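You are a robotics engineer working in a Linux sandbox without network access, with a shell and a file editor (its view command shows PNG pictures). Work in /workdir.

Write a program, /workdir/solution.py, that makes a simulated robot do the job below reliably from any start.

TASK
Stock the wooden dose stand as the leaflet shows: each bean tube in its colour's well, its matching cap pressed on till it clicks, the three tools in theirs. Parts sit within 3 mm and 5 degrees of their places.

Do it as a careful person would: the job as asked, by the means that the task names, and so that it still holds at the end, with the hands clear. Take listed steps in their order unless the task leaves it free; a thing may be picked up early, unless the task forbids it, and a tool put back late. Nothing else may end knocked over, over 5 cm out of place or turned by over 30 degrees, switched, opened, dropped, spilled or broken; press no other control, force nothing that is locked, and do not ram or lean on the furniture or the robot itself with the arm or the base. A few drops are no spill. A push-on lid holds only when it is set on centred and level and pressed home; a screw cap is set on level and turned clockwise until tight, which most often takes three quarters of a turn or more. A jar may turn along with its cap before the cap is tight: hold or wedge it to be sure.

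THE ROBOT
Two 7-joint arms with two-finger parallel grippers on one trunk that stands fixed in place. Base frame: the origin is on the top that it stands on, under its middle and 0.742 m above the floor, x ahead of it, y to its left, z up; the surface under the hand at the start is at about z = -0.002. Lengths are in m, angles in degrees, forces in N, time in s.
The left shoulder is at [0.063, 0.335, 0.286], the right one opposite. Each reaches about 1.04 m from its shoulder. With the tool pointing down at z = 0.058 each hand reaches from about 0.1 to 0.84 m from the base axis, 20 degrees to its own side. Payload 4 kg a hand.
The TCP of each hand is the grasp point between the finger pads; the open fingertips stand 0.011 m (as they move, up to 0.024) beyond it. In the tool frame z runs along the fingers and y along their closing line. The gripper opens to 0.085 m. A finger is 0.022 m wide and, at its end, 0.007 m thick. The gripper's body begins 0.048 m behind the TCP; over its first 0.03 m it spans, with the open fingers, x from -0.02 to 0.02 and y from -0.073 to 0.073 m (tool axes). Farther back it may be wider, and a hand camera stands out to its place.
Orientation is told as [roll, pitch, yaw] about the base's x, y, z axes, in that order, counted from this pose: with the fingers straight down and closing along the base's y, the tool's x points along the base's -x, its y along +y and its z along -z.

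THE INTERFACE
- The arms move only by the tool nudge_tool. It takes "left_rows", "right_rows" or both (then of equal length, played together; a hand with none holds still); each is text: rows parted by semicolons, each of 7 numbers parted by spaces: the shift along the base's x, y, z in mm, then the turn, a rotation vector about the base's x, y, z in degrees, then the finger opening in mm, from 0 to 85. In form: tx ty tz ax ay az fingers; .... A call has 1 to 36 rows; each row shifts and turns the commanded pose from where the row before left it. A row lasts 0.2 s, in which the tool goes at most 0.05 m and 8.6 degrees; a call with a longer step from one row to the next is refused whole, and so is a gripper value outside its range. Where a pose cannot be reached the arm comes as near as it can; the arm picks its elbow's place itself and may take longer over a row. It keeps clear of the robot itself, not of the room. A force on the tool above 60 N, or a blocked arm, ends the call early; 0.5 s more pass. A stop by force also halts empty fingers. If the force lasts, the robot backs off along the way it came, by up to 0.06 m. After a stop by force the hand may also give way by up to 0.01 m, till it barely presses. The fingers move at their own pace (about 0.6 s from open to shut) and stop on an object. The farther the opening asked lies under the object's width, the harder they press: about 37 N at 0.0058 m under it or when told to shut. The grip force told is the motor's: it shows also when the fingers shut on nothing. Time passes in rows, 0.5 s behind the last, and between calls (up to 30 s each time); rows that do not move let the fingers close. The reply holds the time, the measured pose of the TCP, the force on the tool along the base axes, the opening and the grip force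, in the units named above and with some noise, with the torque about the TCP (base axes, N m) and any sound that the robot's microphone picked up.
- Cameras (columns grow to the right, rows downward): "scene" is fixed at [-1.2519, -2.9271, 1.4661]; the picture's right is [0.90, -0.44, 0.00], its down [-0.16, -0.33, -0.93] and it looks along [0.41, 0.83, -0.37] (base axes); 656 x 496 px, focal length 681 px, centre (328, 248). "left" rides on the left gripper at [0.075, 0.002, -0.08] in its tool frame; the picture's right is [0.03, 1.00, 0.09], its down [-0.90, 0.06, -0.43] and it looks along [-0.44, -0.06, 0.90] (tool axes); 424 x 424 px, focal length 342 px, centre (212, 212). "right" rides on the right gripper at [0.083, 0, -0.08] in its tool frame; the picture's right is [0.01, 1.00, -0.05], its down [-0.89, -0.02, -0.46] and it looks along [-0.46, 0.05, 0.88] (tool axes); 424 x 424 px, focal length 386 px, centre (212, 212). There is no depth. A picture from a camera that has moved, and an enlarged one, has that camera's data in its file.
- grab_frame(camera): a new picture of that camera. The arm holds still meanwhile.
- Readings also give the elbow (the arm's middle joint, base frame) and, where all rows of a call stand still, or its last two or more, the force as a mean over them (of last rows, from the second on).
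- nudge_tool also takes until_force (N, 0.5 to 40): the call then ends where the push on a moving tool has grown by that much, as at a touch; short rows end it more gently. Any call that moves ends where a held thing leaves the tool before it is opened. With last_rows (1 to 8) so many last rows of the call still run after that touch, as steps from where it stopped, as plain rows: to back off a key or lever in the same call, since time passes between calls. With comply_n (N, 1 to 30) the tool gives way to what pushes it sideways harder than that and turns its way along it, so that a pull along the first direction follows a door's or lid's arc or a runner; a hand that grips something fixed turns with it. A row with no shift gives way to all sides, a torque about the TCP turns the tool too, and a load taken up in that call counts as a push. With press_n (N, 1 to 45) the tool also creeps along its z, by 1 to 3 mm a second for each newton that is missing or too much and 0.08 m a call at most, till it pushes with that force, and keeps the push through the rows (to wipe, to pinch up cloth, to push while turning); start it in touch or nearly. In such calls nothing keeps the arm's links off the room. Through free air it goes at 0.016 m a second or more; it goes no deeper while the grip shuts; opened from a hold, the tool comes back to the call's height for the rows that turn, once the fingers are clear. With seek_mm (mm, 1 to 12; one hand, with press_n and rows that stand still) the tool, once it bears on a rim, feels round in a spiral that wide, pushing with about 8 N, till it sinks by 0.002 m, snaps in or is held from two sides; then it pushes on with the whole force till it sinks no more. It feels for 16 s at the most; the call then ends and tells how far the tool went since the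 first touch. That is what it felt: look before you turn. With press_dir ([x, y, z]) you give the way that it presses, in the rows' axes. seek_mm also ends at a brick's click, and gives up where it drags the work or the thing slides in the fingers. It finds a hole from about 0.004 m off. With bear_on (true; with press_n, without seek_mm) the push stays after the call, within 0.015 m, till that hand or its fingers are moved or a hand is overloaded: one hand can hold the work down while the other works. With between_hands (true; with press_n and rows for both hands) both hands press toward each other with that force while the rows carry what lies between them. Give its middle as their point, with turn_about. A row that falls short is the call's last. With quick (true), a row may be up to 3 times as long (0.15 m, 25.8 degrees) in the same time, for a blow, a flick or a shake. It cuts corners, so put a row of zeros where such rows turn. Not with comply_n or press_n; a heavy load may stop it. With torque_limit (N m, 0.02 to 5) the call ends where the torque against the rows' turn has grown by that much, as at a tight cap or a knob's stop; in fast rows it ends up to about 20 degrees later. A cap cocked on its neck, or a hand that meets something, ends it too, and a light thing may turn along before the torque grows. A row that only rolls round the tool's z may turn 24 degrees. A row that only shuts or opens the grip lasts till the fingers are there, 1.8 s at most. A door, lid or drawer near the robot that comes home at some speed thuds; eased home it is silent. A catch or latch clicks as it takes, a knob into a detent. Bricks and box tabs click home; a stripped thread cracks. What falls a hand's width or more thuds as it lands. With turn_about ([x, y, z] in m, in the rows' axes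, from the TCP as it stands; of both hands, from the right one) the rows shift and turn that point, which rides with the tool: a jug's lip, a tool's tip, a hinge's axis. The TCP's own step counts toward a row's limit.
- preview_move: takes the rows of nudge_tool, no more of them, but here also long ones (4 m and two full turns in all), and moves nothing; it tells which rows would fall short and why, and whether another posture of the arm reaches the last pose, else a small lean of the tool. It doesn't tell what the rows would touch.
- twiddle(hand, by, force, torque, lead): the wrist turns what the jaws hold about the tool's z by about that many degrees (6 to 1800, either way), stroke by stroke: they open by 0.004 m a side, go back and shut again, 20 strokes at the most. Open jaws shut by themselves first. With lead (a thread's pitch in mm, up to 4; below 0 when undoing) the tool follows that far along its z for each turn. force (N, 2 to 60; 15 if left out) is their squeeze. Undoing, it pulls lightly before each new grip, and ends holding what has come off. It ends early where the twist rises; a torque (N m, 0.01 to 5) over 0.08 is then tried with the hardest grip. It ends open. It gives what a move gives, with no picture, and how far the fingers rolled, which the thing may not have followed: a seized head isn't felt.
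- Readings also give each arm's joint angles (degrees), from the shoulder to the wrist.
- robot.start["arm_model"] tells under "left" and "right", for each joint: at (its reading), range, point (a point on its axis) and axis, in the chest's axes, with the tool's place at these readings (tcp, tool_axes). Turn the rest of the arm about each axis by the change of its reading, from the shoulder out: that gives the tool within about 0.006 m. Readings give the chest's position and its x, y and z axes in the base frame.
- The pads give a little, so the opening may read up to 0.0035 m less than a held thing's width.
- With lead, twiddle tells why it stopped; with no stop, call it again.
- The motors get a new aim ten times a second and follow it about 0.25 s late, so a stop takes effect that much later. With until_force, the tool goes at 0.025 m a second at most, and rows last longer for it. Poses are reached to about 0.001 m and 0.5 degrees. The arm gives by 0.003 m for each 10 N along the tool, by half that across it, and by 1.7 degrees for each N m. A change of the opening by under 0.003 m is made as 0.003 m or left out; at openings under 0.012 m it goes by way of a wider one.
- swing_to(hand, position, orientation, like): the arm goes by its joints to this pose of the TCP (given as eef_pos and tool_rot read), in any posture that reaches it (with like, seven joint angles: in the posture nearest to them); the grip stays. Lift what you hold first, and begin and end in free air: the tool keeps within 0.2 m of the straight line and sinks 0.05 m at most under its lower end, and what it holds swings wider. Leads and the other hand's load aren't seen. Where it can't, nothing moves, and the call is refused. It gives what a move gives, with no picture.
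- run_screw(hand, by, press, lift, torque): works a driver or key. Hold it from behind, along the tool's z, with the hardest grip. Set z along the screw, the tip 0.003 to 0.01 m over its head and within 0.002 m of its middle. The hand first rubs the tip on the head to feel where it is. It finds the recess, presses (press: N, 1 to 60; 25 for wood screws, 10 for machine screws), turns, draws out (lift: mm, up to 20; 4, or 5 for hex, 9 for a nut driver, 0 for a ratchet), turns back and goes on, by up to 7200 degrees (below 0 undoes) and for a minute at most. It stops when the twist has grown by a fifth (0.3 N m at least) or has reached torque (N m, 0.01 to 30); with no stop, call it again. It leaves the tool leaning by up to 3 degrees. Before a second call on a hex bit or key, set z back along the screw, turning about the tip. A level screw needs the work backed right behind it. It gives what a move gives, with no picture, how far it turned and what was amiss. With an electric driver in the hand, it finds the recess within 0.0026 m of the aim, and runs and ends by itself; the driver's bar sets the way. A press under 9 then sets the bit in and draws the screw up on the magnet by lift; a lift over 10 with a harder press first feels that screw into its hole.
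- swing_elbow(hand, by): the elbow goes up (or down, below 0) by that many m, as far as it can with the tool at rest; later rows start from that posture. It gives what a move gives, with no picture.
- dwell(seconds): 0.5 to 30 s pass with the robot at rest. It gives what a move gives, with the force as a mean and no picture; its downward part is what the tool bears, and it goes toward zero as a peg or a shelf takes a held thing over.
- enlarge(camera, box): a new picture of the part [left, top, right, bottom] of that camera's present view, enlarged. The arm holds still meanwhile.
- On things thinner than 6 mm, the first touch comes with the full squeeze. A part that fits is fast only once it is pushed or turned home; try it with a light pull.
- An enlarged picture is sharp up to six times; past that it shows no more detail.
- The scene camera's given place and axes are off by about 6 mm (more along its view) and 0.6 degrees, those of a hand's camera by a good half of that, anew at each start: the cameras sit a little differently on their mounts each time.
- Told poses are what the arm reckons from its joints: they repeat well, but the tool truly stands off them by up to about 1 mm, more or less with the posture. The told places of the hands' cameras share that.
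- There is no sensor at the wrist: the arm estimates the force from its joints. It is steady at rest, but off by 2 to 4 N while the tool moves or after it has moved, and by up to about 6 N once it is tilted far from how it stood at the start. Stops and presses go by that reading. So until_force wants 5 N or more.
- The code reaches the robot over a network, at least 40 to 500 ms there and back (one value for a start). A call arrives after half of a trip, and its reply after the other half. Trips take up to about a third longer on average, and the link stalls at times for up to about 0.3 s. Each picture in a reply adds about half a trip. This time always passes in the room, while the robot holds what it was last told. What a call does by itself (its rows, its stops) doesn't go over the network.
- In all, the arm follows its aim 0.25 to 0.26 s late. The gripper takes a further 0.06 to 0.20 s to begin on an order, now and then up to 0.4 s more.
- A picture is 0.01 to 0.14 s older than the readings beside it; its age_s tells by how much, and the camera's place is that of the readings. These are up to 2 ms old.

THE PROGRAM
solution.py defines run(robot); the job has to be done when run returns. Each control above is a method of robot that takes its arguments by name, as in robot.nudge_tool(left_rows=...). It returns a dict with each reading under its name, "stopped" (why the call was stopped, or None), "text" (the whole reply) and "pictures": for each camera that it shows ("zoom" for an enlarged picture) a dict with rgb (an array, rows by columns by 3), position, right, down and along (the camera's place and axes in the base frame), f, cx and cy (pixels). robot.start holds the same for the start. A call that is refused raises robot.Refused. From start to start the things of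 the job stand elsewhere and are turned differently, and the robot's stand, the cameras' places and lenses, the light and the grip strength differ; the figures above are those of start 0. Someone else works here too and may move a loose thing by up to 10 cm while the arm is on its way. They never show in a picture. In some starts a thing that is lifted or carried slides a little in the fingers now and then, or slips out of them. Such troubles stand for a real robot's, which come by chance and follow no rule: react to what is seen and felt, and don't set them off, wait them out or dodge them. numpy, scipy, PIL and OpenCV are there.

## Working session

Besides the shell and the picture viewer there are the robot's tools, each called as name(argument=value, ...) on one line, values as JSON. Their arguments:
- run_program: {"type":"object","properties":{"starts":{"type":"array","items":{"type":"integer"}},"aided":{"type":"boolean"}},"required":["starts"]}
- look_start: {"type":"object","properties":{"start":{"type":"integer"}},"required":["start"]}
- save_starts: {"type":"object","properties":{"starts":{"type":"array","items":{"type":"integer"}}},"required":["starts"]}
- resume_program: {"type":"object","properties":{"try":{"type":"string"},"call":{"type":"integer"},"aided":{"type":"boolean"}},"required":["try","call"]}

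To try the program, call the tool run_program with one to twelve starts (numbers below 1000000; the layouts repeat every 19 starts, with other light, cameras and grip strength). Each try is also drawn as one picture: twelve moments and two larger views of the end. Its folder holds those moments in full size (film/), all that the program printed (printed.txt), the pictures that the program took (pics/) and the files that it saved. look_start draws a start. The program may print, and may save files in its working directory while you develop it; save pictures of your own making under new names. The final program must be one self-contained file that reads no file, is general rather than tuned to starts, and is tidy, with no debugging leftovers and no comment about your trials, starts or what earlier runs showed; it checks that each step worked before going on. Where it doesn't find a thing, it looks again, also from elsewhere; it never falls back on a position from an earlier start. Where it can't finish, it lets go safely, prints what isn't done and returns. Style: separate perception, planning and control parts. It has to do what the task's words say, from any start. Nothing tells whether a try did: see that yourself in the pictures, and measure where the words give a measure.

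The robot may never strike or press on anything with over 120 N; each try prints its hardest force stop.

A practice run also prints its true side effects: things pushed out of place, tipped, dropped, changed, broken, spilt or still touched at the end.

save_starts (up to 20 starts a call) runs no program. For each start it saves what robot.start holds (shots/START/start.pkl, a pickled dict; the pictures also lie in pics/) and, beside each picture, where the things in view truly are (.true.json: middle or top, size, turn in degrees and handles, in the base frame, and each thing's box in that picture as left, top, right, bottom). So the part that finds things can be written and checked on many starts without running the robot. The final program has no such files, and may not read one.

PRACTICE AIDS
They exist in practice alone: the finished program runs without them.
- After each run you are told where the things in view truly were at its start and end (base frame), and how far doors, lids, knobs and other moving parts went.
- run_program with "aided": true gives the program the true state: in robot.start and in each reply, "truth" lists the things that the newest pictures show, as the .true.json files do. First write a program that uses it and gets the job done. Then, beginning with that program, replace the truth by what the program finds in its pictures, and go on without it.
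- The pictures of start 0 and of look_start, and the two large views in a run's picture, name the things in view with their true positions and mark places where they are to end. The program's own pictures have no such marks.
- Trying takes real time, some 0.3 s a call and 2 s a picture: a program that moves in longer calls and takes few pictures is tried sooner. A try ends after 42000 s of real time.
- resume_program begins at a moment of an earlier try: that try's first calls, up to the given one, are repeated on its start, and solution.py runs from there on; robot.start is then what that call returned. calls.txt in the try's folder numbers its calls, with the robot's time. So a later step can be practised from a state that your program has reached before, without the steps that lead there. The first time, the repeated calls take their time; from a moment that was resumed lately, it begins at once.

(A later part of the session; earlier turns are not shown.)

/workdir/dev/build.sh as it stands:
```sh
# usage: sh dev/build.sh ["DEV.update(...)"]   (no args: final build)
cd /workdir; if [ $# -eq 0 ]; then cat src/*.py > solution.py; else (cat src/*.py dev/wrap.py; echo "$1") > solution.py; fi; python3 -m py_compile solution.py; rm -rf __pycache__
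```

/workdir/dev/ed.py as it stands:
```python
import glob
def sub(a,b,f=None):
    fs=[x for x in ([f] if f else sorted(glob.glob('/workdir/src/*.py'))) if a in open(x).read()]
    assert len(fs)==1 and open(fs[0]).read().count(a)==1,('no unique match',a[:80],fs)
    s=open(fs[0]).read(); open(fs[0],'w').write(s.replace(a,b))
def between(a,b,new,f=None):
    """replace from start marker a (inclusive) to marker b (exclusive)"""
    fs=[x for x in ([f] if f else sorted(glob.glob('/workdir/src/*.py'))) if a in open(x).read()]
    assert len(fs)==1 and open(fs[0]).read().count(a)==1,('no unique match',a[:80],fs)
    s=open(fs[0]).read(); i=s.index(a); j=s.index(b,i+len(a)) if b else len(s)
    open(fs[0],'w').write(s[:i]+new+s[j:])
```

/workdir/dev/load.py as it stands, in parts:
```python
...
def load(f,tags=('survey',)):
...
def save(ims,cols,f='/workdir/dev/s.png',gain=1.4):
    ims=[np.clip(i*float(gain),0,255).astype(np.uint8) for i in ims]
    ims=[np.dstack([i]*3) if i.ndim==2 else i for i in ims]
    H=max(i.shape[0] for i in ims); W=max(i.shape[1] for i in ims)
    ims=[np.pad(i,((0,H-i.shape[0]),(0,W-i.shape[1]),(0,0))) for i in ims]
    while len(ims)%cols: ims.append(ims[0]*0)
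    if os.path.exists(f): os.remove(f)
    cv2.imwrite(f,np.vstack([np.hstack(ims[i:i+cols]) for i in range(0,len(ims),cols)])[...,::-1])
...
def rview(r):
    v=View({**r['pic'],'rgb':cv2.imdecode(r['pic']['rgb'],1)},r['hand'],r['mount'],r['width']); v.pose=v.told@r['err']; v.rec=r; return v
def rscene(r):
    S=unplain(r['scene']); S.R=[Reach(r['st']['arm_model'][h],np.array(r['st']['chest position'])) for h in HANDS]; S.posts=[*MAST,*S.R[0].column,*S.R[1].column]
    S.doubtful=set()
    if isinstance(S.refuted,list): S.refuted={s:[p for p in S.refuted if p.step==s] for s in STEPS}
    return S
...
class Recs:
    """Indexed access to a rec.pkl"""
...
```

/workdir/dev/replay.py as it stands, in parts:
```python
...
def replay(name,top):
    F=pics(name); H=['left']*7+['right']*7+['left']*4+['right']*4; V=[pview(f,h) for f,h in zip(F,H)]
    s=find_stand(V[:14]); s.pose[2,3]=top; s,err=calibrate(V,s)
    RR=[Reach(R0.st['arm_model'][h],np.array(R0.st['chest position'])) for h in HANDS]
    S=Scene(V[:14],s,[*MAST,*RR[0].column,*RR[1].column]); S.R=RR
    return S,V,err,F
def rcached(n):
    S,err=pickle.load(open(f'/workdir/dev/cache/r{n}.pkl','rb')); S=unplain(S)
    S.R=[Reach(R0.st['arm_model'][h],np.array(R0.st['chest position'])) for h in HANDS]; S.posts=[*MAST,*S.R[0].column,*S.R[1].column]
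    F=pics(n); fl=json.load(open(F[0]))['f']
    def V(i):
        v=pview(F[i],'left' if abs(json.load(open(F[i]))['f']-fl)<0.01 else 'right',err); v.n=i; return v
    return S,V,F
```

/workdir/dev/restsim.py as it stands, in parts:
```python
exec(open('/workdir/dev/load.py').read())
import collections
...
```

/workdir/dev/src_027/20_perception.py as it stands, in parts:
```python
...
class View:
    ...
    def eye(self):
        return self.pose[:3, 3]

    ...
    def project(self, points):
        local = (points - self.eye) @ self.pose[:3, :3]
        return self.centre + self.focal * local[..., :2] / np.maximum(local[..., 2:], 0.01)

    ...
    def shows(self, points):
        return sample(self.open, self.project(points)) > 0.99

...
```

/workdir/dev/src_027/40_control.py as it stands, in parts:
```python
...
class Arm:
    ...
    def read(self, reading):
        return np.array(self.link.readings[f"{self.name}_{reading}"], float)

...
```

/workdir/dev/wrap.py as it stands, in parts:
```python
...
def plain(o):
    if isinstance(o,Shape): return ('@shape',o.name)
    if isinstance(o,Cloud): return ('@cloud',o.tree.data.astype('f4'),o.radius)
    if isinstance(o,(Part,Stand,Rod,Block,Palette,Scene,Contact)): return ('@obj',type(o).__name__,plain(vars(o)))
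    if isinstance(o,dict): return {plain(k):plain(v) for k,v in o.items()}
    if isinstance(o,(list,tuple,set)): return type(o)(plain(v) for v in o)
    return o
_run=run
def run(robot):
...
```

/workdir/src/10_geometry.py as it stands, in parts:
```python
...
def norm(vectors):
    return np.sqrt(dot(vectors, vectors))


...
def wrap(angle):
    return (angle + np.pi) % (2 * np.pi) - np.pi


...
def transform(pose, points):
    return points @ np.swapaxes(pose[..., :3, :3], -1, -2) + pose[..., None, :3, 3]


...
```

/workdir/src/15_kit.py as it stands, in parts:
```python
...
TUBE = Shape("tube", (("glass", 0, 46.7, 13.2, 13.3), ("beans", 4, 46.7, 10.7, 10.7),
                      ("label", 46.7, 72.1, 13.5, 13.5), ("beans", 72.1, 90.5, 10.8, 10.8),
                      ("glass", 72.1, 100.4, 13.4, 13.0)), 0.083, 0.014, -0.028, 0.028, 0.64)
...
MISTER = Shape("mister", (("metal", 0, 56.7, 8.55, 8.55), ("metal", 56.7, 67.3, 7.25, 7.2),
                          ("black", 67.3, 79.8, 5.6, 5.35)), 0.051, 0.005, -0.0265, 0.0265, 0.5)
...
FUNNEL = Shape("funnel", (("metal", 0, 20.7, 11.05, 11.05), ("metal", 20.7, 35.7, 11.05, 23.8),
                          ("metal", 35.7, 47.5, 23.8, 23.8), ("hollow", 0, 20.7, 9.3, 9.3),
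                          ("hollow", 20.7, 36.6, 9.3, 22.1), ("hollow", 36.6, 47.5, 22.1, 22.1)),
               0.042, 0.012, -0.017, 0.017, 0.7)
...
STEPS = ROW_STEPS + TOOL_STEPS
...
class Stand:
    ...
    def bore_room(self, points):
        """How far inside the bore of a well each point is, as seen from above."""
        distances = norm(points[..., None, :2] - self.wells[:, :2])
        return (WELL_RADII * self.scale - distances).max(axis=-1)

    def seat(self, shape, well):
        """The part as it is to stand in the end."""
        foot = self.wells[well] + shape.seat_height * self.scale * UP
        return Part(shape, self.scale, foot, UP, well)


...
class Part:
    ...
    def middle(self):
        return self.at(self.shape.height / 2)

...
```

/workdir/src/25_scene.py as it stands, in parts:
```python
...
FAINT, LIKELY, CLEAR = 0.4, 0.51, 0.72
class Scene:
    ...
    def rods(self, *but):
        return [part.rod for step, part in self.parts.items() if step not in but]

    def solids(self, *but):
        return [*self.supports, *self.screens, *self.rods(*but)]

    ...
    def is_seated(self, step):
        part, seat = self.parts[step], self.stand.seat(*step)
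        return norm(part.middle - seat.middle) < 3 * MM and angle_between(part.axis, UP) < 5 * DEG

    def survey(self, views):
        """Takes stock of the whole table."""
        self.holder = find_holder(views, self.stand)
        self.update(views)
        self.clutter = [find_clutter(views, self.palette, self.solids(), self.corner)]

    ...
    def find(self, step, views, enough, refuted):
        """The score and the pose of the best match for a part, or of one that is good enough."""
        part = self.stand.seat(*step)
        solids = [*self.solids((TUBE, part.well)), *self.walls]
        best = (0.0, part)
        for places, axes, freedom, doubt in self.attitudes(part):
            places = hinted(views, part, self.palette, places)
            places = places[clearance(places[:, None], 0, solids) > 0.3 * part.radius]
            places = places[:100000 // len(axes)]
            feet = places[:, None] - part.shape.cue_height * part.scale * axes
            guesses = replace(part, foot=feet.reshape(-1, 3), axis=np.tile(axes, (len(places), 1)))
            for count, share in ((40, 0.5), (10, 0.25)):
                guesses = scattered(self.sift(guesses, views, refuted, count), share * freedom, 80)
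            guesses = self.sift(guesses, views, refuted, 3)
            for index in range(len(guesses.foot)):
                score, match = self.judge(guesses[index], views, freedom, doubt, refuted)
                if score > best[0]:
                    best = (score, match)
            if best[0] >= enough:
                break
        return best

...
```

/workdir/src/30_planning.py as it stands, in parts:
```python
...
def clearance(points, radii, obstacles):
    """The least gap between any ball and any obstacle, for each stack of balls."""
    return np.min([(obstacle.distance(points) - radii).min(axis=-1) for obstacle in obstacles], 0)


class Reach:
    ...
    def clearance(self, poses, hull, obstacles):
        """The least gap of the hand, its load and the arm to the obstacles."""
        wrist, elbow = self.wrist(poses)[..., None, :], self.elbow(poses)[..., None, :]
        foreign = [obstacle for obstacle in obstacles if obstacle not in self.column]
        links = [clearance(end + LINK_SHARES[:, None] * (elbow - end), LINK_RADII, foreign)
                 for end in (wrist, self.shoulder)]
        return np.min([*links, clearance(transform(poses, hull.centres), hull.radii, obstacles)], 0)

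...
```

View /workdir/runs/033_start101/film.png

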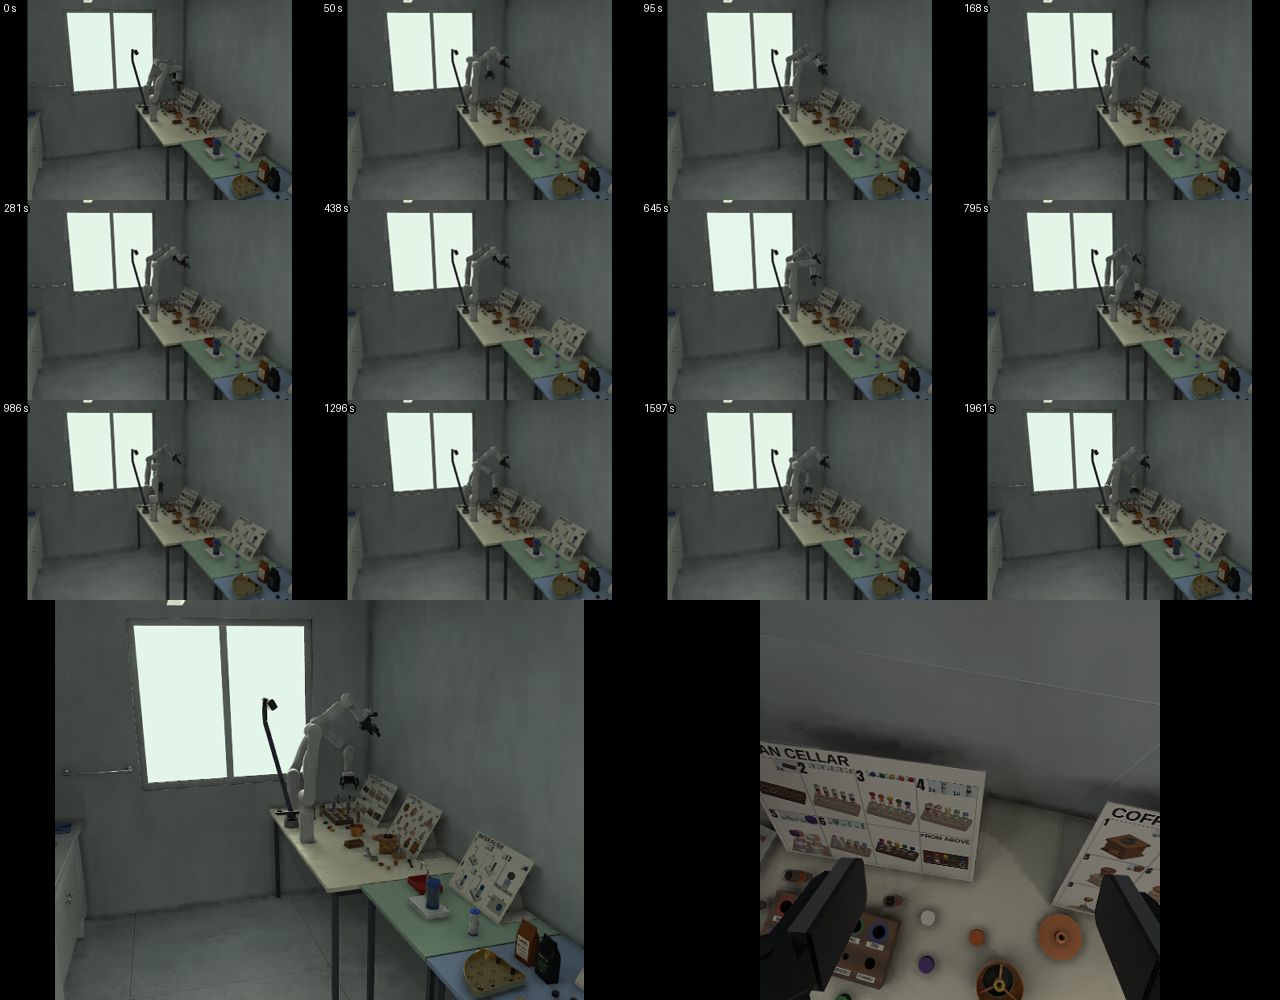

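```bash
cd /workdir && python3 - <<'E'
exec(open('dev/ed.py').read())
sub("""            places = places[clearance(places[:, None], 0, solids) > 0.3 * part.radius]
            places = places[:100000 // len(axes)]
""","""            room = np.maximum(clearance(places[:, None], 0, self.supports),
                              self.stand.bore_room(places))
            room = np.minimum(room, clearance(places[:, None], 0, solids))
            places = places[room > 0.3 * part.radius][:100000 // len(axes)]
""")
sub("""        solids = [*self.solids((TUBE, part.well)), *self.walls]
""","""        solids = [*self.screens, *self.walls, *self.rods((TUBE, part.well))]
""")
E
cat > /tmp/t8.py <<'E'
exec(open('/workdir/dev/load.py').read())
R=Recs('033_140')
for a in (53,57,61,70):
    S=rscene(R[a]); st=(FUNNEL,9); S.parts.pop(st,0); W=[rview(R[i]) for i in range(a,a+4)]
    t=time.time(); s,q=S.find(st,W,CLEAR,[]); print(a,round(s,2),q.middle.round(4),q.axis.round(2),S.stand.seat(*st).middle.round(4),round(time.time()-t))
# all seated parts at the end of full runs
for n in ('024_80','024_82'):
    R=Recs(n); 
    I=[i for i in range(len(R))][-4:]
    print(n,[R.I[i][1] for i in I])
for n in ('032_158','032_162','033_162'):
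    R=Recs(n); W=[rview(R[i]) for i in range(len(R)-4,len(R))]
    for st in [STEPS[0],(FUNNEL,9),(MISTER,7)]:
        S=rscene(R[len(R)-1])
        if not S.is_seated(st): continue
        S.parts.pop(st); s,q=S.find(st,W,CLEAR,[]); S.parts[st]=q; print(n,st[0].name,round(s,2),S.is_seated(st))
E
python3 /tmp/t8.py
```

```text
53 1.14 [ 0.3395 -0.0944  0.0442] [-0.  0.  1.] [ 0.3384 -0.0949  0.044 ] 1
57 1.16 [ 0.3393 -0.0944  0.0446] [-0.  0.  1.] [ 0.3392 -0.0946  0.044 ] 1
61 1.17 [ 0.3392 -0.0943  0.0447] [-0.  0.  1.] [ 0.3392 -0.0946  0.044 ] 1
70 1.13 [ 0.3394 -0.0946  0.0441] [0. 0. 1.] [ 0.3392 -0.0946  0.044 ] 1
024_80 ['complete/fetch', 'complete/fetch', 'complete/insert', 'complete/insert']
024_82 ['complete/fetch', 'complete/fetch', 'complete/insert', 'complete/insert']
032_158 tube 0.86 True
032_158 funnel 1.03 True
032_158 mister 1.05 True
032_162 tube 0.98 True
032_162 funnel 1.16 True
032_162 mister 1.03 True
033_162 funnel 1.16 True
033_162 mister 1.13 True
```

```bash
cd /workdir && sh dev/build.sh && awk 'length>100' solution.py; grep -n "truth\|open(\|pickle\|DEV\|import " solution.py; wc -l solution.py; python3 -m pyflakes solution.py 2>&1 | head; python3 - <<'E'
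import ast,re,collections
s=open('solution.py').read(); t=ast.parse(s)
names=[]
for n in ast.walk(t):
    if isinstance(n,(ast.FunctionDef,ast.ClassDef)): names.append(n.name)
for n in t.body:
    if isinstance(n,ast.Assign):
        for x in ast.walk(n.targets[0]):
            if isinstance(x,ast.Name): names.append(x.id)
print([n for n in set(names) if len(re.findall(r'\b'+n+r'\b',s))<2])
E
sed -n 1,45p solution.py; rm -rf dev/src_034; cp -r src dev/src_034; python3 -c "print([(s,s%19) for s in range(171,191)])"
```

```text
7:import itertools
8:import re
9:from contextlib import contextmanager
10:from dataclasses import dataclass, replace
11:from functools import cached_property, lru_cache
13:import cv2
14:import numpy as np
15:from scipy import ndimage
16:from scipy.spatial import cKDTree
17:from scipy.spatial.transform import Rotation
2350 solution.py
python3.13: No module named pyflakes
['__add__', '__getitem__']
"""Stock the dose stand with its bean tubes, their caps and the three tools.

The file has five parts: geometry and the shapes of the kit, perception, planning, control, and
the job that ties them together. Lengths are in metres and angles in radians; poses are 4 x 4
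matrices in the base frame, and most functions take stacks of them.
"""
import itertools
import re
from contextlib import contextmanager
from dataclasses import dataclass, replace
from functools import cached_property, lru_cache

import cv2
import numpy as np
from scipy import ndimage
from scipy.spatial import cKDTree
from scipy.spatial.transform import Rotation

# ==================================================================================================
# Geometry
# ==================================================================================================

MM = 0.001
DEG = np.pi / 180
UP = np.array([0.0, 0.0, 1.0])
FINGERS_DOWN = np.diag([-1.0, 1.0, -1.0])
HANDS = ("left", "right")


def norm(vectors):
    return np.sqrt(dot(vectors, vectors))


def dot(first, second):
    return np.einsum("...i,...i->...", first, second)


def largest(vectors):
    return np.maximum(np.maximum(vectors[..., 0], vectors[..., 1]), vectors[..., 2])


def unit(vectors):
    return vectors / np.maximum(norm(vectors), 1e-9)[..., None]


[(171, 0), (172, 1), (173, 2), (174, 3), (175, 4), (176, 5), (177, 6), (178, 7), (179, 8), (180, 9), (181, 10), (182, 11), (183, 12), (184, 13), (185, 14), (186, 15), (187, 16), (188, 17), (189, 18), (190, 0)]
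```

run_program(starts=[171,172,173,177,181,189])

```text
start 171: the program ran to its end; ended at 1529 s after 1097 calls; force stops 0; side effects: none; picture: runs/034_start171/film.png
truly, at the start (base frame, m): bean tube middle [0.433, 0.103, 0.049], turned -127.0 degrees; bean tube middle [0.144, 0.103, 0.049], turned -107.0 degrees; bean tube middle [0.337, 0.326, 0.049], turned -142.0 degrees; bean tube middle [0.407, 0.047, 0.049], turned 66.0 degrees; bean tube middle [0.401, 0.341, 0.049], turned -41.0 degrees; bean tube middle [0.15, 0.225, 0.049], turned -94.0 degrees; bean mister middle [0.366, 0.229, 0.044], turned -144.0 degrees; grinder brush middle [0.469, 0.169, 0.057], turned -82.0 degrees; dosing funnel middle [0.586, 0.17, 0.022], turned -14.0 degrees; tube cap middle [0.198, 0.021, 0.007], turned -38.0 degrees; tube cap middle [0.287, -0.25, 0.007], turned 60.0 degrees; tube cap middle [0.348, -0.235, 0.007], turned 13.0 degrees; tube cap middle [0.091, -0.079, 0.007], turned 115.0 degrees; tube cap middle [0.288, -0.322, 0.007], turned -112.0 degrees; leaflet middle [0.582, -0.074, 0.122], turned -92.0 degrees; dose stand middle [0.305, -0.037, 0.019], turned -90.0 degrees
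truly, at the end (base frame, m): bean tube middle [0.344, 0.072, 0.061], turned -4.0 degrees; bean tube middle [0.344, 0.017, 0.061], turned -169.0 degrees; bean tube middle [0.343, -0.037, 0.061], turned -106.0 degrees; bean tube middle [0.343, -0.092, 0.061], turned -146.0 degrees; bean tube middle [0.343, -0.146, 0.061], turned -24.0 degrees; bean tube middle [0.28, 0.072, 0.061], turned -137.0 degrees; bean tube middle [0.28, 0.017, 0.061], turned -165.0 degrees; bean mister middle [0.28, -0.037, 0.053], turned -132.0 degrees; grinder brush middle [0.28, -0.092, 0.066], turned -123.0 degrees; dosing funnel middle [0.28, -0.146, 0.046], turned -100.0 degrees; tube cap middle [0.344, 0.072, 0.109], turned -107.0 degrees; tube cap middle [0.344, 0.017, 0.109], turned -128.0 degrees; tube cap middle [0.343, -0.037, 0.109], turned -174.0 degrees; tube cap middle [0.343, -0.092, 0.109], turned 102.0 degrees; tube cap middle [0.343, -0.146, 0.109], turned -18.0 degrees; tube cap middle [0.28, 0.072, 0.109], turned 85.0 degrees
yellow cap: it is not where it was
yellow cap: it slipped out of the fingers
The stand is stocked.

start 172: the program ran to its end; ended at 3785 s after 2714 calls; force stops 0; side effects: none; picture: runs/034_start172/film.png
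truly, at the start (base frame, m): bean tube middle [0.191, 0.3, 0.045], turned 71.0 degrees; bean tube middle [0.131, 0.102, 0.045], turned 144.0 degrees; bean tube middle [0.203, 0.219, 0.045], turned -13.0 degrees; bean tube middle [0.121, 0.263, 0.045], turned -20.0 degrees; bean tube middle [0.133, 0.048, 0.045], turned -91.0 degrees; bean tube middle [0.616, 0.225, 0.045], turned -4.0 degrees; bean mister middle [0.398, 0.331, 0.041], turned -92.0 degrees; grinder brush middle [0.487, 0.256, 0.053], turned -91.0 degrees; dosing funnel middle [0.475, 0.161, 0.019], turned -34.0 degrees; tube cap middle [0.449, 0.007, 0.004], turned -166.0 degrees; tube cap middle [0.363, -0.174, 0.004], turned 45.0 degrees; tube cap middle [0.221, -0.214, 0.004], turned 179.0 degrees; tube cap middle [0.413, -0.29, 0.004], turned -127.0 degrees; tube cap middle [0.415, -0.193, 0.004], turned 124.0 degrees; leaflet middle [0.627, -0.038, 0.13], turned -90.0 degrees; dose stand middle [0.337, 0.023, 0.016], turned -90.0 degrees
truly, at the end (base frame, m): bean tube middle [0.375, 0.129, 0.057], turned 47.0 degrees; bean tube middle [0.375, 0.077, 0.057], turned -61.0 degrees; bean tube middle [0.374, 0.023, 0.057], turned -64.0 degrees; bean tube middle [0.375, -0.03, 0.057], turned -1.0 degrees; bean tube middle [0.375, -0.084, 0.057], turned -68.0 degrees; bean tube middle [0.313, 0.129, 0.057], turned -61.0 degrees; bean tube middle [0.611, 0.157, 0.012], turned 5.0 degrees; bean mister middle [0.313, 0.022, 0.049], turned -149.0 degrees; grinder brush middle [0.313, -0.031, 0.062], turned -49.0 degrees; dosing funnel middle [0.313, -0.084, 0.043], turned -46.0 degrees; tube cap middle [0.375, 0.129, 0.104], turned -118.0 degrees; tube cap middle [0.375, 0.077, 0.104], turned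 9.0 degrees; tube cap middle [0.374, 0.023, 0.104], turned 108.0 degrees; tube cap middle [0.375, -0.03, 0.104], turned -145.0 degrees; tube cap middle [0.375, -0.084, 0.104], turned 156.0 degrees; tube cap middle [0.313, 0.129, 0.104], turned -103.0 degrees
orange tube: it slipped out of the fingers
green cap: it is not where it was
white tube: it slipped out of the fingers
Not done: white tube, white cap

start 173: the program ran to its end; ended at 2039 s after 1235 calls; force stops 0; side effects: none; picture: runs/034_start173/film.png
truly, at the start (base frame, m): bean tube middle [0.43, 0.122, 0.046], turned -8.0 degrees; bean tube middle [0.053, 0.086, 0.046], turned -25.0 degrees; bean tube middle [0.153, 0.092, 0.046], turned 88.0 degrees; bean tube middle [0.122, 0.227, 0.046], turned -143.0 degrees; bean tube middle [0.505, 0.297, 0.046], turned -70.0 degrees; bean tube middle [0.388, 0.337, 0.046], turned -166.0 degrees; bean tube middle [0.568, 0.213, 0.046], turned 18.0 degrees; bean mister middle [0.328, 0.266, 0.041], turned -74.0 degrees; grinder brush middle [0.442, 0.217, 0.055], turned -168.0 degrees; tube cap middle [0.398, -0.094, 0.002], turned 56.0 degrees; tube cap middle [0.378, -0.231, 0.002], turned 84.0 degrees; tube cap middle [0.102, -0.201, 0.002], turned -97.0 degrees; tube cap middle [0.14, -0.074, 0.002], turned -82.0 degrees; tube cap middle [0.313, -0.293, 0.002], turned 35.0 degrees; tube cap middle [0.092, 0.055, 0.002], turned -76.0 degrees; tube cap middle [0.211, -0.422, 0.002], turned 72.0 degrees
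truly, at the end (base frame, m): bean tube middle [0.322, 0.086, 0.058], turned -21.0 degrees; bean tube middle [0.326, 0.029, 0.058], turned -25.0 degrees; bean tube middle [0.328, -0.027, 0.058], turned 100.0 degrees; bean tube middle [0.332, -0.083, 0.058], turned -166.0 degrees; bean tube middle [0.334, -0.139, 0.058], turned -116.0 degrees; bean tube middle [0.257, 0.083, 0.058], turned 176.0 degrees; bean tube middle [0.26, 0.026, 0.058], turned -85.0 degrees; bean mister middle [0.263, -0.03, 0.05], turned -170.0 degrees; grinder brush middle [0.265, -0.086, 0.063], turned -163.0 degrees; dosing funnel middle [0.268, -0.143, 0.043], turned -25.0 degrees; tube cap middle [0.322, 0.086, 0.108], turned 128.0 degrees; tube cap middle [0.326, 0.029, 0.108], turned 102.0 degrees; tube cap middle [0.328, -0.027, 0.108], turned -142.0 degrees; tube cap middle [0.332, -0.083, 0.108], turned -87.0 degrees; tube cap middle [0.334, -0.139, 0.108], turned 83.0 degrees; tube cap middle [0.257, 0.083, 0.108], turned -94.0 degrees
blue tube: it slipped out of the fingers
yellow cap: it slipped out of the fingers
The stand is stocked.

start 177: the program ran to its end; ended at 1298 s after 809 calls; force stops 0; side effects: none; picture: runs/034_start177/film.png
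truly, at the start (base frame, m): bean tube middle [0.473, -0.031, 0.046], turned 180.0 degrees; bean tube middle [0.447, 0.189, 0.046], turned 31.0 degrees; bean tube middle [0.356, 0.262, 0.046], turned 11.0 degrees; bean tube middle [0.431, 0.446, 0.046], turned 158.0 degrees; bean mister middle [0.391, 0.388, 0.042], turned 27.0 degrees; grinder brush middle [0.492, 0.327, 0.054], turned -131.0 degrees; dosing funnel middle [0.192, 0.368, 0.02], turned -87.0 degrees; tube cap middle [0.46, -0.218, 0.005], turned -60.0 degrees; tube cap middle [0.373, -0.136, 0.005], turned 0.0 degrees; tube cap middle [0.462, -0.105, 0.005], turned 64.0 degrees; tube holder middle [0.389, 0.361, 0.008], turned -94.0 degrees; dose stand middle [0.354, 0.081, 0.017], turned -84.0 degrees; leaflet middle [0.626, 0.067, 0.138], turned -79.0 degrees; copper hopper middle [0.398, -0.286, 0.029], turned -80.0 degrees
truly, at the end (base frame, m): bean tube middle [0.379, 0.19, 0.058], turned -162.0 degrees; bean tube middle [0.385, 0.137, 0.058], turned -35.0 degrees; bean tube middle [0.391, 0.085, 0.058], turned -60.0 degrees; bean tube middle [0.397, 0.032, 0.058], turned 162.0 degrees; bean tube middle [0.403, -0.022, 0.058], turned 105.0 degrees; bean tube middle [0.318, 0.184, 0.058], turned 60.0 degrees; bean tube middle [0.324, 0.131, 0.058], turned 122.0 degrees; bean mister middle [0.33, 0.077, 0.05], turned 8.0 degrees; grinder brush middle [0.335, 0.024, 0.063], turned 138.0 degrees; dosing funnel middle [0.341, -0.028, 0.044], turned 135.0 degrees; tube cap middle [0.379, 0.19, 0.105], turned 61.0 degrees; tube cap middle [0.385, 0.137, 0.105], turned 6.0 degrees; tube cap middle [0.391, 0.085, 0.105], turned 149.0 degrees; tube cap middle [0.397, 0.032, 0.105], turned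 5.0 degrees; tube cap middle [0.403, -0.022, 0.105], turned -88.0 degrees; tube cap middle [0.318, 0.184, 0.105], turned -12.0 degrees
The stand is stocked.

start 181: the program ran to its end; ended at 1477 s after 1068 calls; force stops 0; side effects: none; picture: runs/034_start181/film.png
truly, at the start (base frame, m): bean tube middle [0.458, 0.179, 0.047], turned 8.0 degrees; bean tube middle [0.445, 0.105, 0.047], turned 136.0 degrees; bean tube middle [0.38, 0.395, 0.047], turned -88.0 degrees; bean tube middle [0.43, 0.41, 0.047], turned -58.0 degrees; bean tube middle [0.534, 0.31, 0.047], turned 116.0 degrees; bean tube middle [0.125, 0.239, 0.047], turned 20.0 degrees; bean tube middle [0.159, 0.126, 0.047], turned -39.0 degrees; bean mister middle [0.37, 0.318, 0.043], turned -24.0 degrees; grinder brush middle [0.481, 0.279, 0.056], turned -19.0 degrees; dosing funnel middle [0.244, 0.378, 0.022], turned -154.0 degrees; tube cap middle [0.456, -0.014, 0.006], turned -148.0 degrees; tube cap middle [0.474, -0.242, 0.006], turned 89.0 degrees; tube cap middle [0.353, -0.159, 0.006], turned -140.0 degrees; dose stand middle [0.335, 0.014, 0.018], turned -85.0 degrees; tube holder middle [0.373, 0.292, 0.009], turned -83.0 degrees; leaflet middle [0.615, 0.006, 0.138], turned -85.0 degrees
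truly, at the end (base frame, m): bean tube middle [0.364, 0.124, 0.06], turned -4.0 degrees; bean tube middle [0.368, 0.07, 0.06], turned 46.0 degrees; bean tube middle [0.372, 0.017, 0.06], turned -47.0 degrees; bean tube middle [0.377, -0.037, 0.06], turned -70.0 degrees; bean tube middle [0.381, -0.09, 0.06], turned 25.0 degrees; bean tube middle [0.302, 0.119, 0.06], turned 26.0 degrees; bean tube middle [0.306, 0.065, 0.06], turned -105.0 degrees; bean mister middle [0.311, 0.011, 0.052], turned -73.0 degrees; grinder brush middle [0.315, -0.042, 0.064], turned -67.0 degrees; dosing funnel middle [0.319, -0.095, 0.045], turned -82.0 degrees; tube cap middle [0.364, 0.124, 0.107], turned -45.0 degrees; tube cap middle [0.368, 0.07, 0.107], turned 158.0 degrees; tube cap middle [0.372, 0.017, 0.107], turned 71.0 degrees; tube cap middle [0.377, -0.037, 0.107], turned -152.0 degrees; tube cap middle [0.381, -0.09, 0.107], turned 161.0 degrees; tube cap middle [0.302, 0.119, 0.107], turned 171.0 degrees
purple tube: it is not seen in its seat
The stand is stocked.

start 189: the program ran to its end; ended at 1489 s after 960 calls; force stops 0; side effects: none; picture: runs/034_start189/film.png
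truly, at the start (base frame, m): bean tube middle [0.251, 0.184, 0.05], turned -58.0 degrees; bean tube middle [0.562, 0.259, 0.05], turned -94.0 degrees; bean tube middle [0.188, 0.04, 0.05], turned -171.0 degrees; bean tube middle [0.492, 0.093, 0.05], turned -101.0 degrees; bean tube middle [0.463, 0.387, 0.05], turned -51.0 degrees; bean tube middle [0.391, 0.393, 0.05], turned 166.0 degrees; bean tube middle [0.124, 0.204, 0.05], turned -103.0 degrees; bean mister middle [0.392, 0.299, 0.045], turned -41.0 degrees; grinder brush middle [0.506, 0.251, 0.059], turned -169.0 degrees; dosing funnel middle [0.322, 0.376, 0.023], turned 88.0 degrees; tube cap middle [0.213, -0.187, 0.006], turned 62.0 degrees; tube cap middle [0.341, -0.256, 0.006], turned 10.0 degrees; tube cap middle [0.284, -0.281, 0.006], turned -19.0 degrees; tube cap middle [0.498, -0.247, 0.006], turned 137.0 degrees; tube cap middle [0.477, -0.055, 0.006], turned -103.0 degrees; tube cap middle [0.473, 0.001, 0.006], turned 57.0 degrees
truly, at the end (base frame, m): bean tube middle [0.379, 0.119, 0.063], turned -51.0 degrees; bean tube middle [0.384, 0.062, 0.063], turned 178.0 degrees; bean tube middle [0.39, 0.006, 0.063], turned -145.0 degrees; bean tube middle [0.395, -0.049, 0.063], turned -112.0 degrees; bean tube middle [0.401, -0.106, 0.063], turned -67.0 degrees; bean tube middle [0.314, 0.112, 0.063], turned 98.0 degrees; bean tube middle [0.319, 0.056, 0.063], turned -115.0 degrees; bean mister middle [0.324, 0.0, 0.054], turned -11.0 degrees; grinder brush middle [0.33, -0.056, 0.068], turned 137.0 degrees; dosing funnel middle [0.336, -0.112, 0.047], turned 29.0 degrees; tube cap middle [0.379, 0.119, 0.112], turned 94.0 degrees; tube cap middle [0.384, 0.062, 0.112], turned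 90.0 degrees; tube cap middle [0.39, 0.006, 0.112], turned -101.0 degrees; tube cap middle [0.395, -0.049, 0.112], turned 13.0 degrees; tube cap middle [0.401, -0.106, 0.112], turned -136.0 degrees; tube cap middle [0.314, 0.112, 0.112], turned -103.0 degrees
The stand is stocked.
```

```bash
cd /workdir; cat dev/ends.py; python3 dev/ends.py '034*'; ls runs/034_start172/pics | wc -l; cat src/22_room.py
```

```text
# contact sheet of the last pictures of runs: ends.py '025*'
import sys,glob,os,cv2,numpy as np
rows=[]
for d in sorted(glob.glob('/workdir/runs/'+sys.argv[1])):
    im=cv2.imread(d+'/film.png')[600:1000,760:1160]
    F=sorted(glob.glob(d+'/pics/*zoom.png'),key=lambda f:int(os.path.basename(f).split('_')[0]))
    ims=[cv2.resize(cv2.imread(F[i]),(285,285),interpolation=cv2.INTER_AREA) for i in (-4,-3,-1)]
    ims=[np.clip(i*(200/np.percentile(i,95)),0,255).astype('u1') for i in ims]
    cv2.putText(ims[0],d.split('start')[-1],(4,18),0,0.6,(0,255,255),2); rows.append(np.vstack(ims))
if os.path.exists('/workdir/dev/s.png'): os.remove('/workdir/dev/s.png')
cv2.imwrite('/workdir/dev/s.png',np.hstack(rows))
616
LEAFLET_LEAN = 30 * DEG
LEAFLET_ASPECT = 0.73
LEAFLET_PROP = 0.12
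HOLDER_SIZE = np.array([0.268, 0.103, 0.023])
HOLDER_DEPTH = 0.017
# From the table's far left corner: the far wall, and the left one by, under and behind its window.
WALLS = (((0.008, -2, -1), (1, 1, 2)), ((-0.5, 0.008, -1), (1, 1, 2)),
         ((-2, 0.008, -1), (1, 1, 0.42)), ((-2, 0.06, -1), (1, 1, 2)))
ROOM_YAWS = np.arange(-20, 20.1, 0.5) * DEG


def shared_support(views, points, tangent):
    """How well the views that show each point agree on an edge through it."""
    shown = np.array([view.shows(points) for view in views])
    support = np.array([view.edge_support(points, tangent) for view in views])
    return (support * shown).sum(axis=0) / (shown.sum(axis=0) + 0.5)


class EdgeMap:
    """The edges on a level plane that run roughly along the base's x, or along its y."""

    STEP = 0.002
    AREA = ((-0.1, 1.0), (-0.7, 0.8))

    def __init__(self, views, height):
        self.grid = level_grid(self.AREA, self.STEP, height)
        self.xs, self.ys = self.grid[:, 0, 0], self.grid[0, :, 1]
        self.support = np.dstack([shared_support(views, self.grid, tangent)
                                  for tangent in np.eye(3)[:2]]).astype(np.float32)

    def turned(self, yaw):
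        """Both maps over the axes of a frame that is turned by the yaw."""
        cells = (self.grid @ turned(yaw).T - self.grid[0, 0]) / self.STEP
        return np.moveaxis(sample(self.support, cells[..., 1::-1]), -1, 0)


def within(values, low, high):
    return (values >= low) & (values <= high)


def find_corner(edges):
    """The frame at the table's far left corner, along whose two edges the walls stand."""
    found = []
    for yaw in ROOM_YAWS:
        along_x, along_y = edges.turned(yaw)
        left = along_x[within(edges.xs, 0.12, 0.66)].mean(axis=0) * (edges.ys > 0.35)
        y = edges.ys[left.argmax()]
        far = along_y[:, within(edges.ys, y - 0.2, y)].mean(axis=1) * (edges.xs > 0.62)
        found.append((2 * left.max() + far.max(), yaw, edges.xs[far.argmax()], y))
    _, yaw, x, y = max(found)
    return frame(turned(yaw)) @ frame(position=(x, y, edges.grid[0, 0, 2]))


def find_leaflet(views, edges, stand):
    """The card that leans behind the stand: first the line of its foot, then its two sides."""
    found = []
    for yaw in ROOM_YAWS:
        x, y, _ = stand.pose[:3, 3] @ turned(yaw)
        runs = ndimage.uniform_filter1d(edges.turned(yaw)[1], int(0.38 / edges.STEP), axis=1)
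        foot = runs[:, within(edges.ys, y - 0.2, y + 0.2)].max(axis=1)
        foot *= within(edges.xs, x + 0.09, x + 0.3)
        found.append((foot.max(), yaw, edges.xs[foot.argmax()]))
    _, yaw, x = max(found)
    card = frame(turned(yaw)) @ frame(turned(0, LEAFLET_LEAN), (x, 0, stand.table_height))
    face = transform(card, lattice([0.0], edges.ys, np.linspace(0.01, 0.25, 40)))
    sides = shared_support(views, face, card[:3, 2]).reshape(len(edges.ys), -1).mean(axis=1)
    pairs = (sides + sides[:, None]) * within(edges.ys - edges.ys[:, None], 0.36, 0.48)
    right, left = edges.ys[list(np.unravel_index(pairs.argmax(), pairs.shape))]
    return Block(card, (0, right, 0), (LEAFLET_PROP, left, LEAFLET_ASPECT * (left - right)))


def find_next_leaflet(views, leaflet):
    """Another job's card in line with the leaflet, by its left side; a list of one, or of none."""
    ys = leaflet.low[1] - np.arange(0.08, 0.4, 2 * MM)
    face = lattice(np.arange(-10, 11, 2) * MM, ys, np.linspace(0.005, 0.15, 16))
    sides = shared_support(views, transform(leaflet.pose, face), leaflet.pose[:3, 2])
    sides = sides.reshape(-1, len(ys), 16).mean(axis=2).max(axis=0)
    return [Block(leaflet.pose, (-0.01, left - 0.45, 0), (LEAFLET_PROP, left, 0.33))
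            for left in ys[sides > max(0.8 * sides.max(), 0.35)][:1]]


def find_holder(views, stand):
    """The grey block in which the tools wait; a list of one, or of none."""
    size = HOLDER_SIZE * stand.scale
    edges = EdgeMap(views, stand.table_height + size[2])
    length, width = np.round(size[:2] / 2 / edges.STEP).astype(int)
    best, holder = 0.3, []
    for yaw in ROOM_YAWS[::2]:
        along_x, along_y = (blur(support, 1) for support in edges.turned(yaw))
        sides = ndimage.uniform_filter1d(along_x, 2 * length, axis=0)
        ends = ndimage.uniform_filter1d(along_y, 2 * width, axis=1)
        match = sum(np.roll(sides, way * width, 1) + np.roll(ends, way * length, 0)
                    for way in (-1, 1)) / 4
        match *= stand.block.distance(edges.grid @ turned(yaw).T) > size[1] / 3
        if match.max() > best:
            best = match.max()
            pose = frame(turned(yaw)) @ frame(position=edges.grid.reshape(-1, 3)[match.argmax()])
            holder = [Block(pose, size * (-0.5, -0.5, -1), size * (0.5, 0.5, 0))]
    return holder
```

View /workdir/dev/s.png

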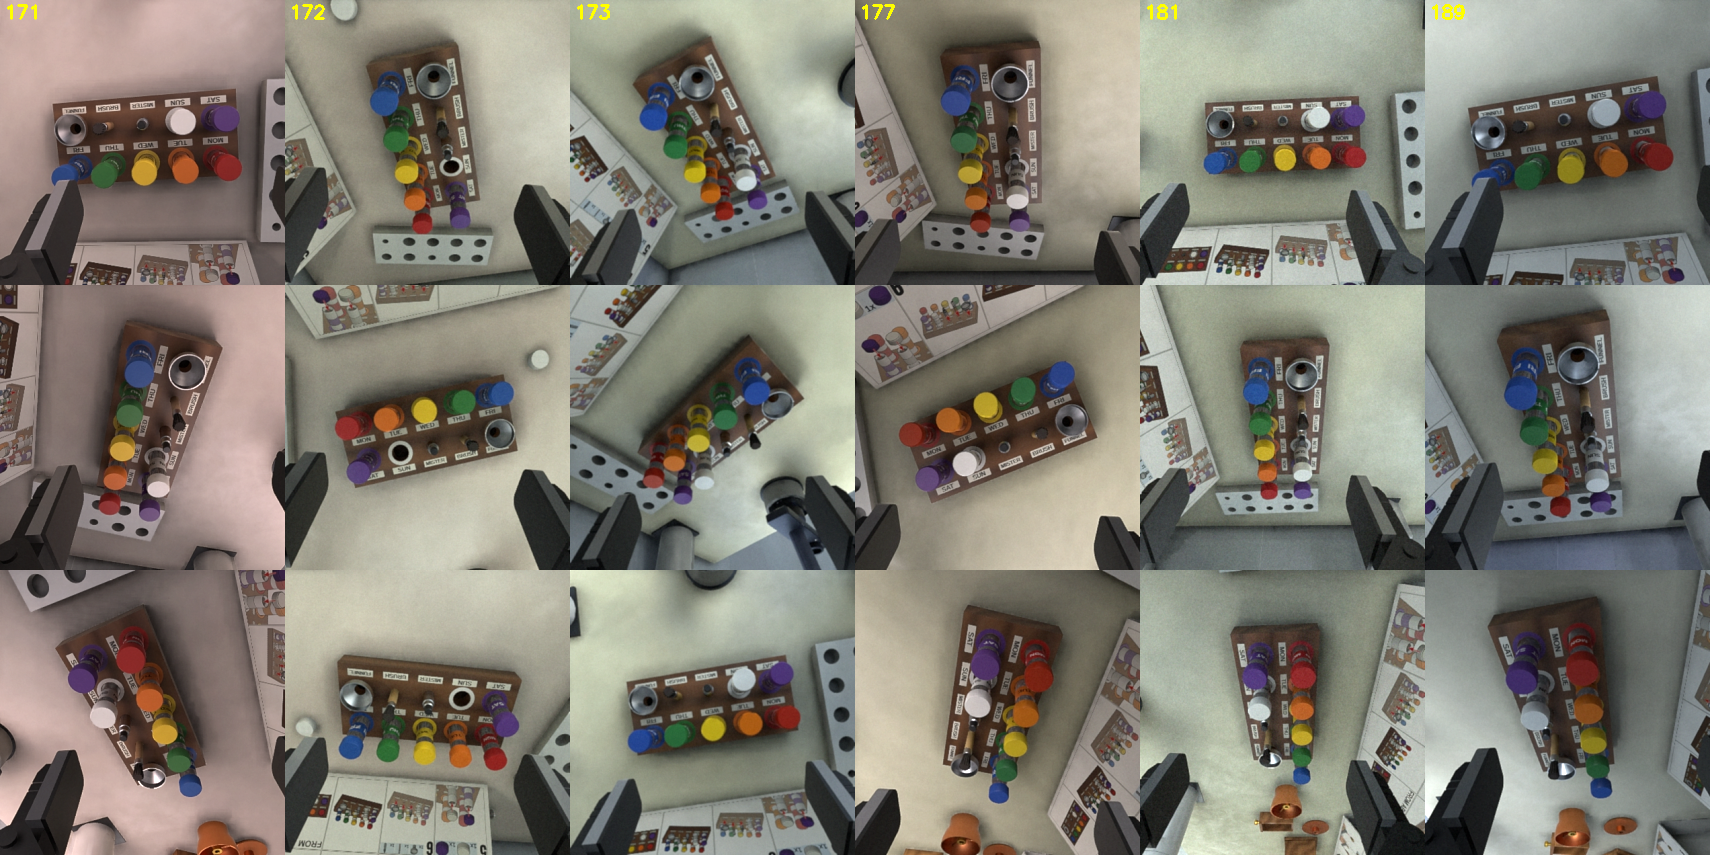

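```bash
cd /workdir && rm -rf runs/034_start{171,177,189}/pics; cat > /tmp/t9.py <<'E'
exec(open('/workdir/dev/replay.py').read())
exec(open('/workdir/dev/wrap.py').read().split("_run=run")[0])
n='034_172'
if not os.path.exists(f'/workdir/dev/cache/r{n}.pkl'):
    S,V,err,F=replay(n,0.036); S.survey(V); R=S.R; del S.R; posts=S.posts; S.posts=[]
    pickle.dump((plain(S),err),open(f'/workdir/dev/cache/r{n}.pkl','wb'))
S,V,F=rcached(n); L=S.leaflets[0]; print(len(F),S.floor,S.stand.scale); print(transform(L.pose,np.array([L.low,[0,L.high[1],0],[0,*L.high[1:]]])).round(3), S.corner[:3,3]); print(S.parts[TUBE,6].middle)
p=np.array([0.611,0.157,0.012]); ims=[]
for i in range(90,len(F)):
    v=V(i)
    if v.shows(p) and v.eye[1]>0.2 and len(ims)<24:
        c=v.project(p); h=0.11*v.focal/norm(v.eye-p); k=140/h
        im=cv2.warpAffine(v.rgb,np.array([[k,0,140-k*c[0]],[0,k,140-k*c[1]]]),(280,280),flags=cv2.INTER_CUBIC); im*=170/np.percentile(im,95); im=np.clip(im,0,255).astype('u1')
        cv2.putText(im,f'{i} {v.eye.round(2)}',(2,14),0,0.45,(255,255,0),1); ims.append(im)
save(ims,6,gain=1.2)
E
python3 /tmp/t9.py
```

```text
305 -0.004285289243324983 0.9777980891795028
[[ 0.53  -0.254 -0.004]
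 [ 0.53   0.176 -0.004]
 [ 0.687  0.176  0.268]] [ 0.724       0.456      -0.00428529]
[0.61713584 0.22563623 0.044685  ]
```

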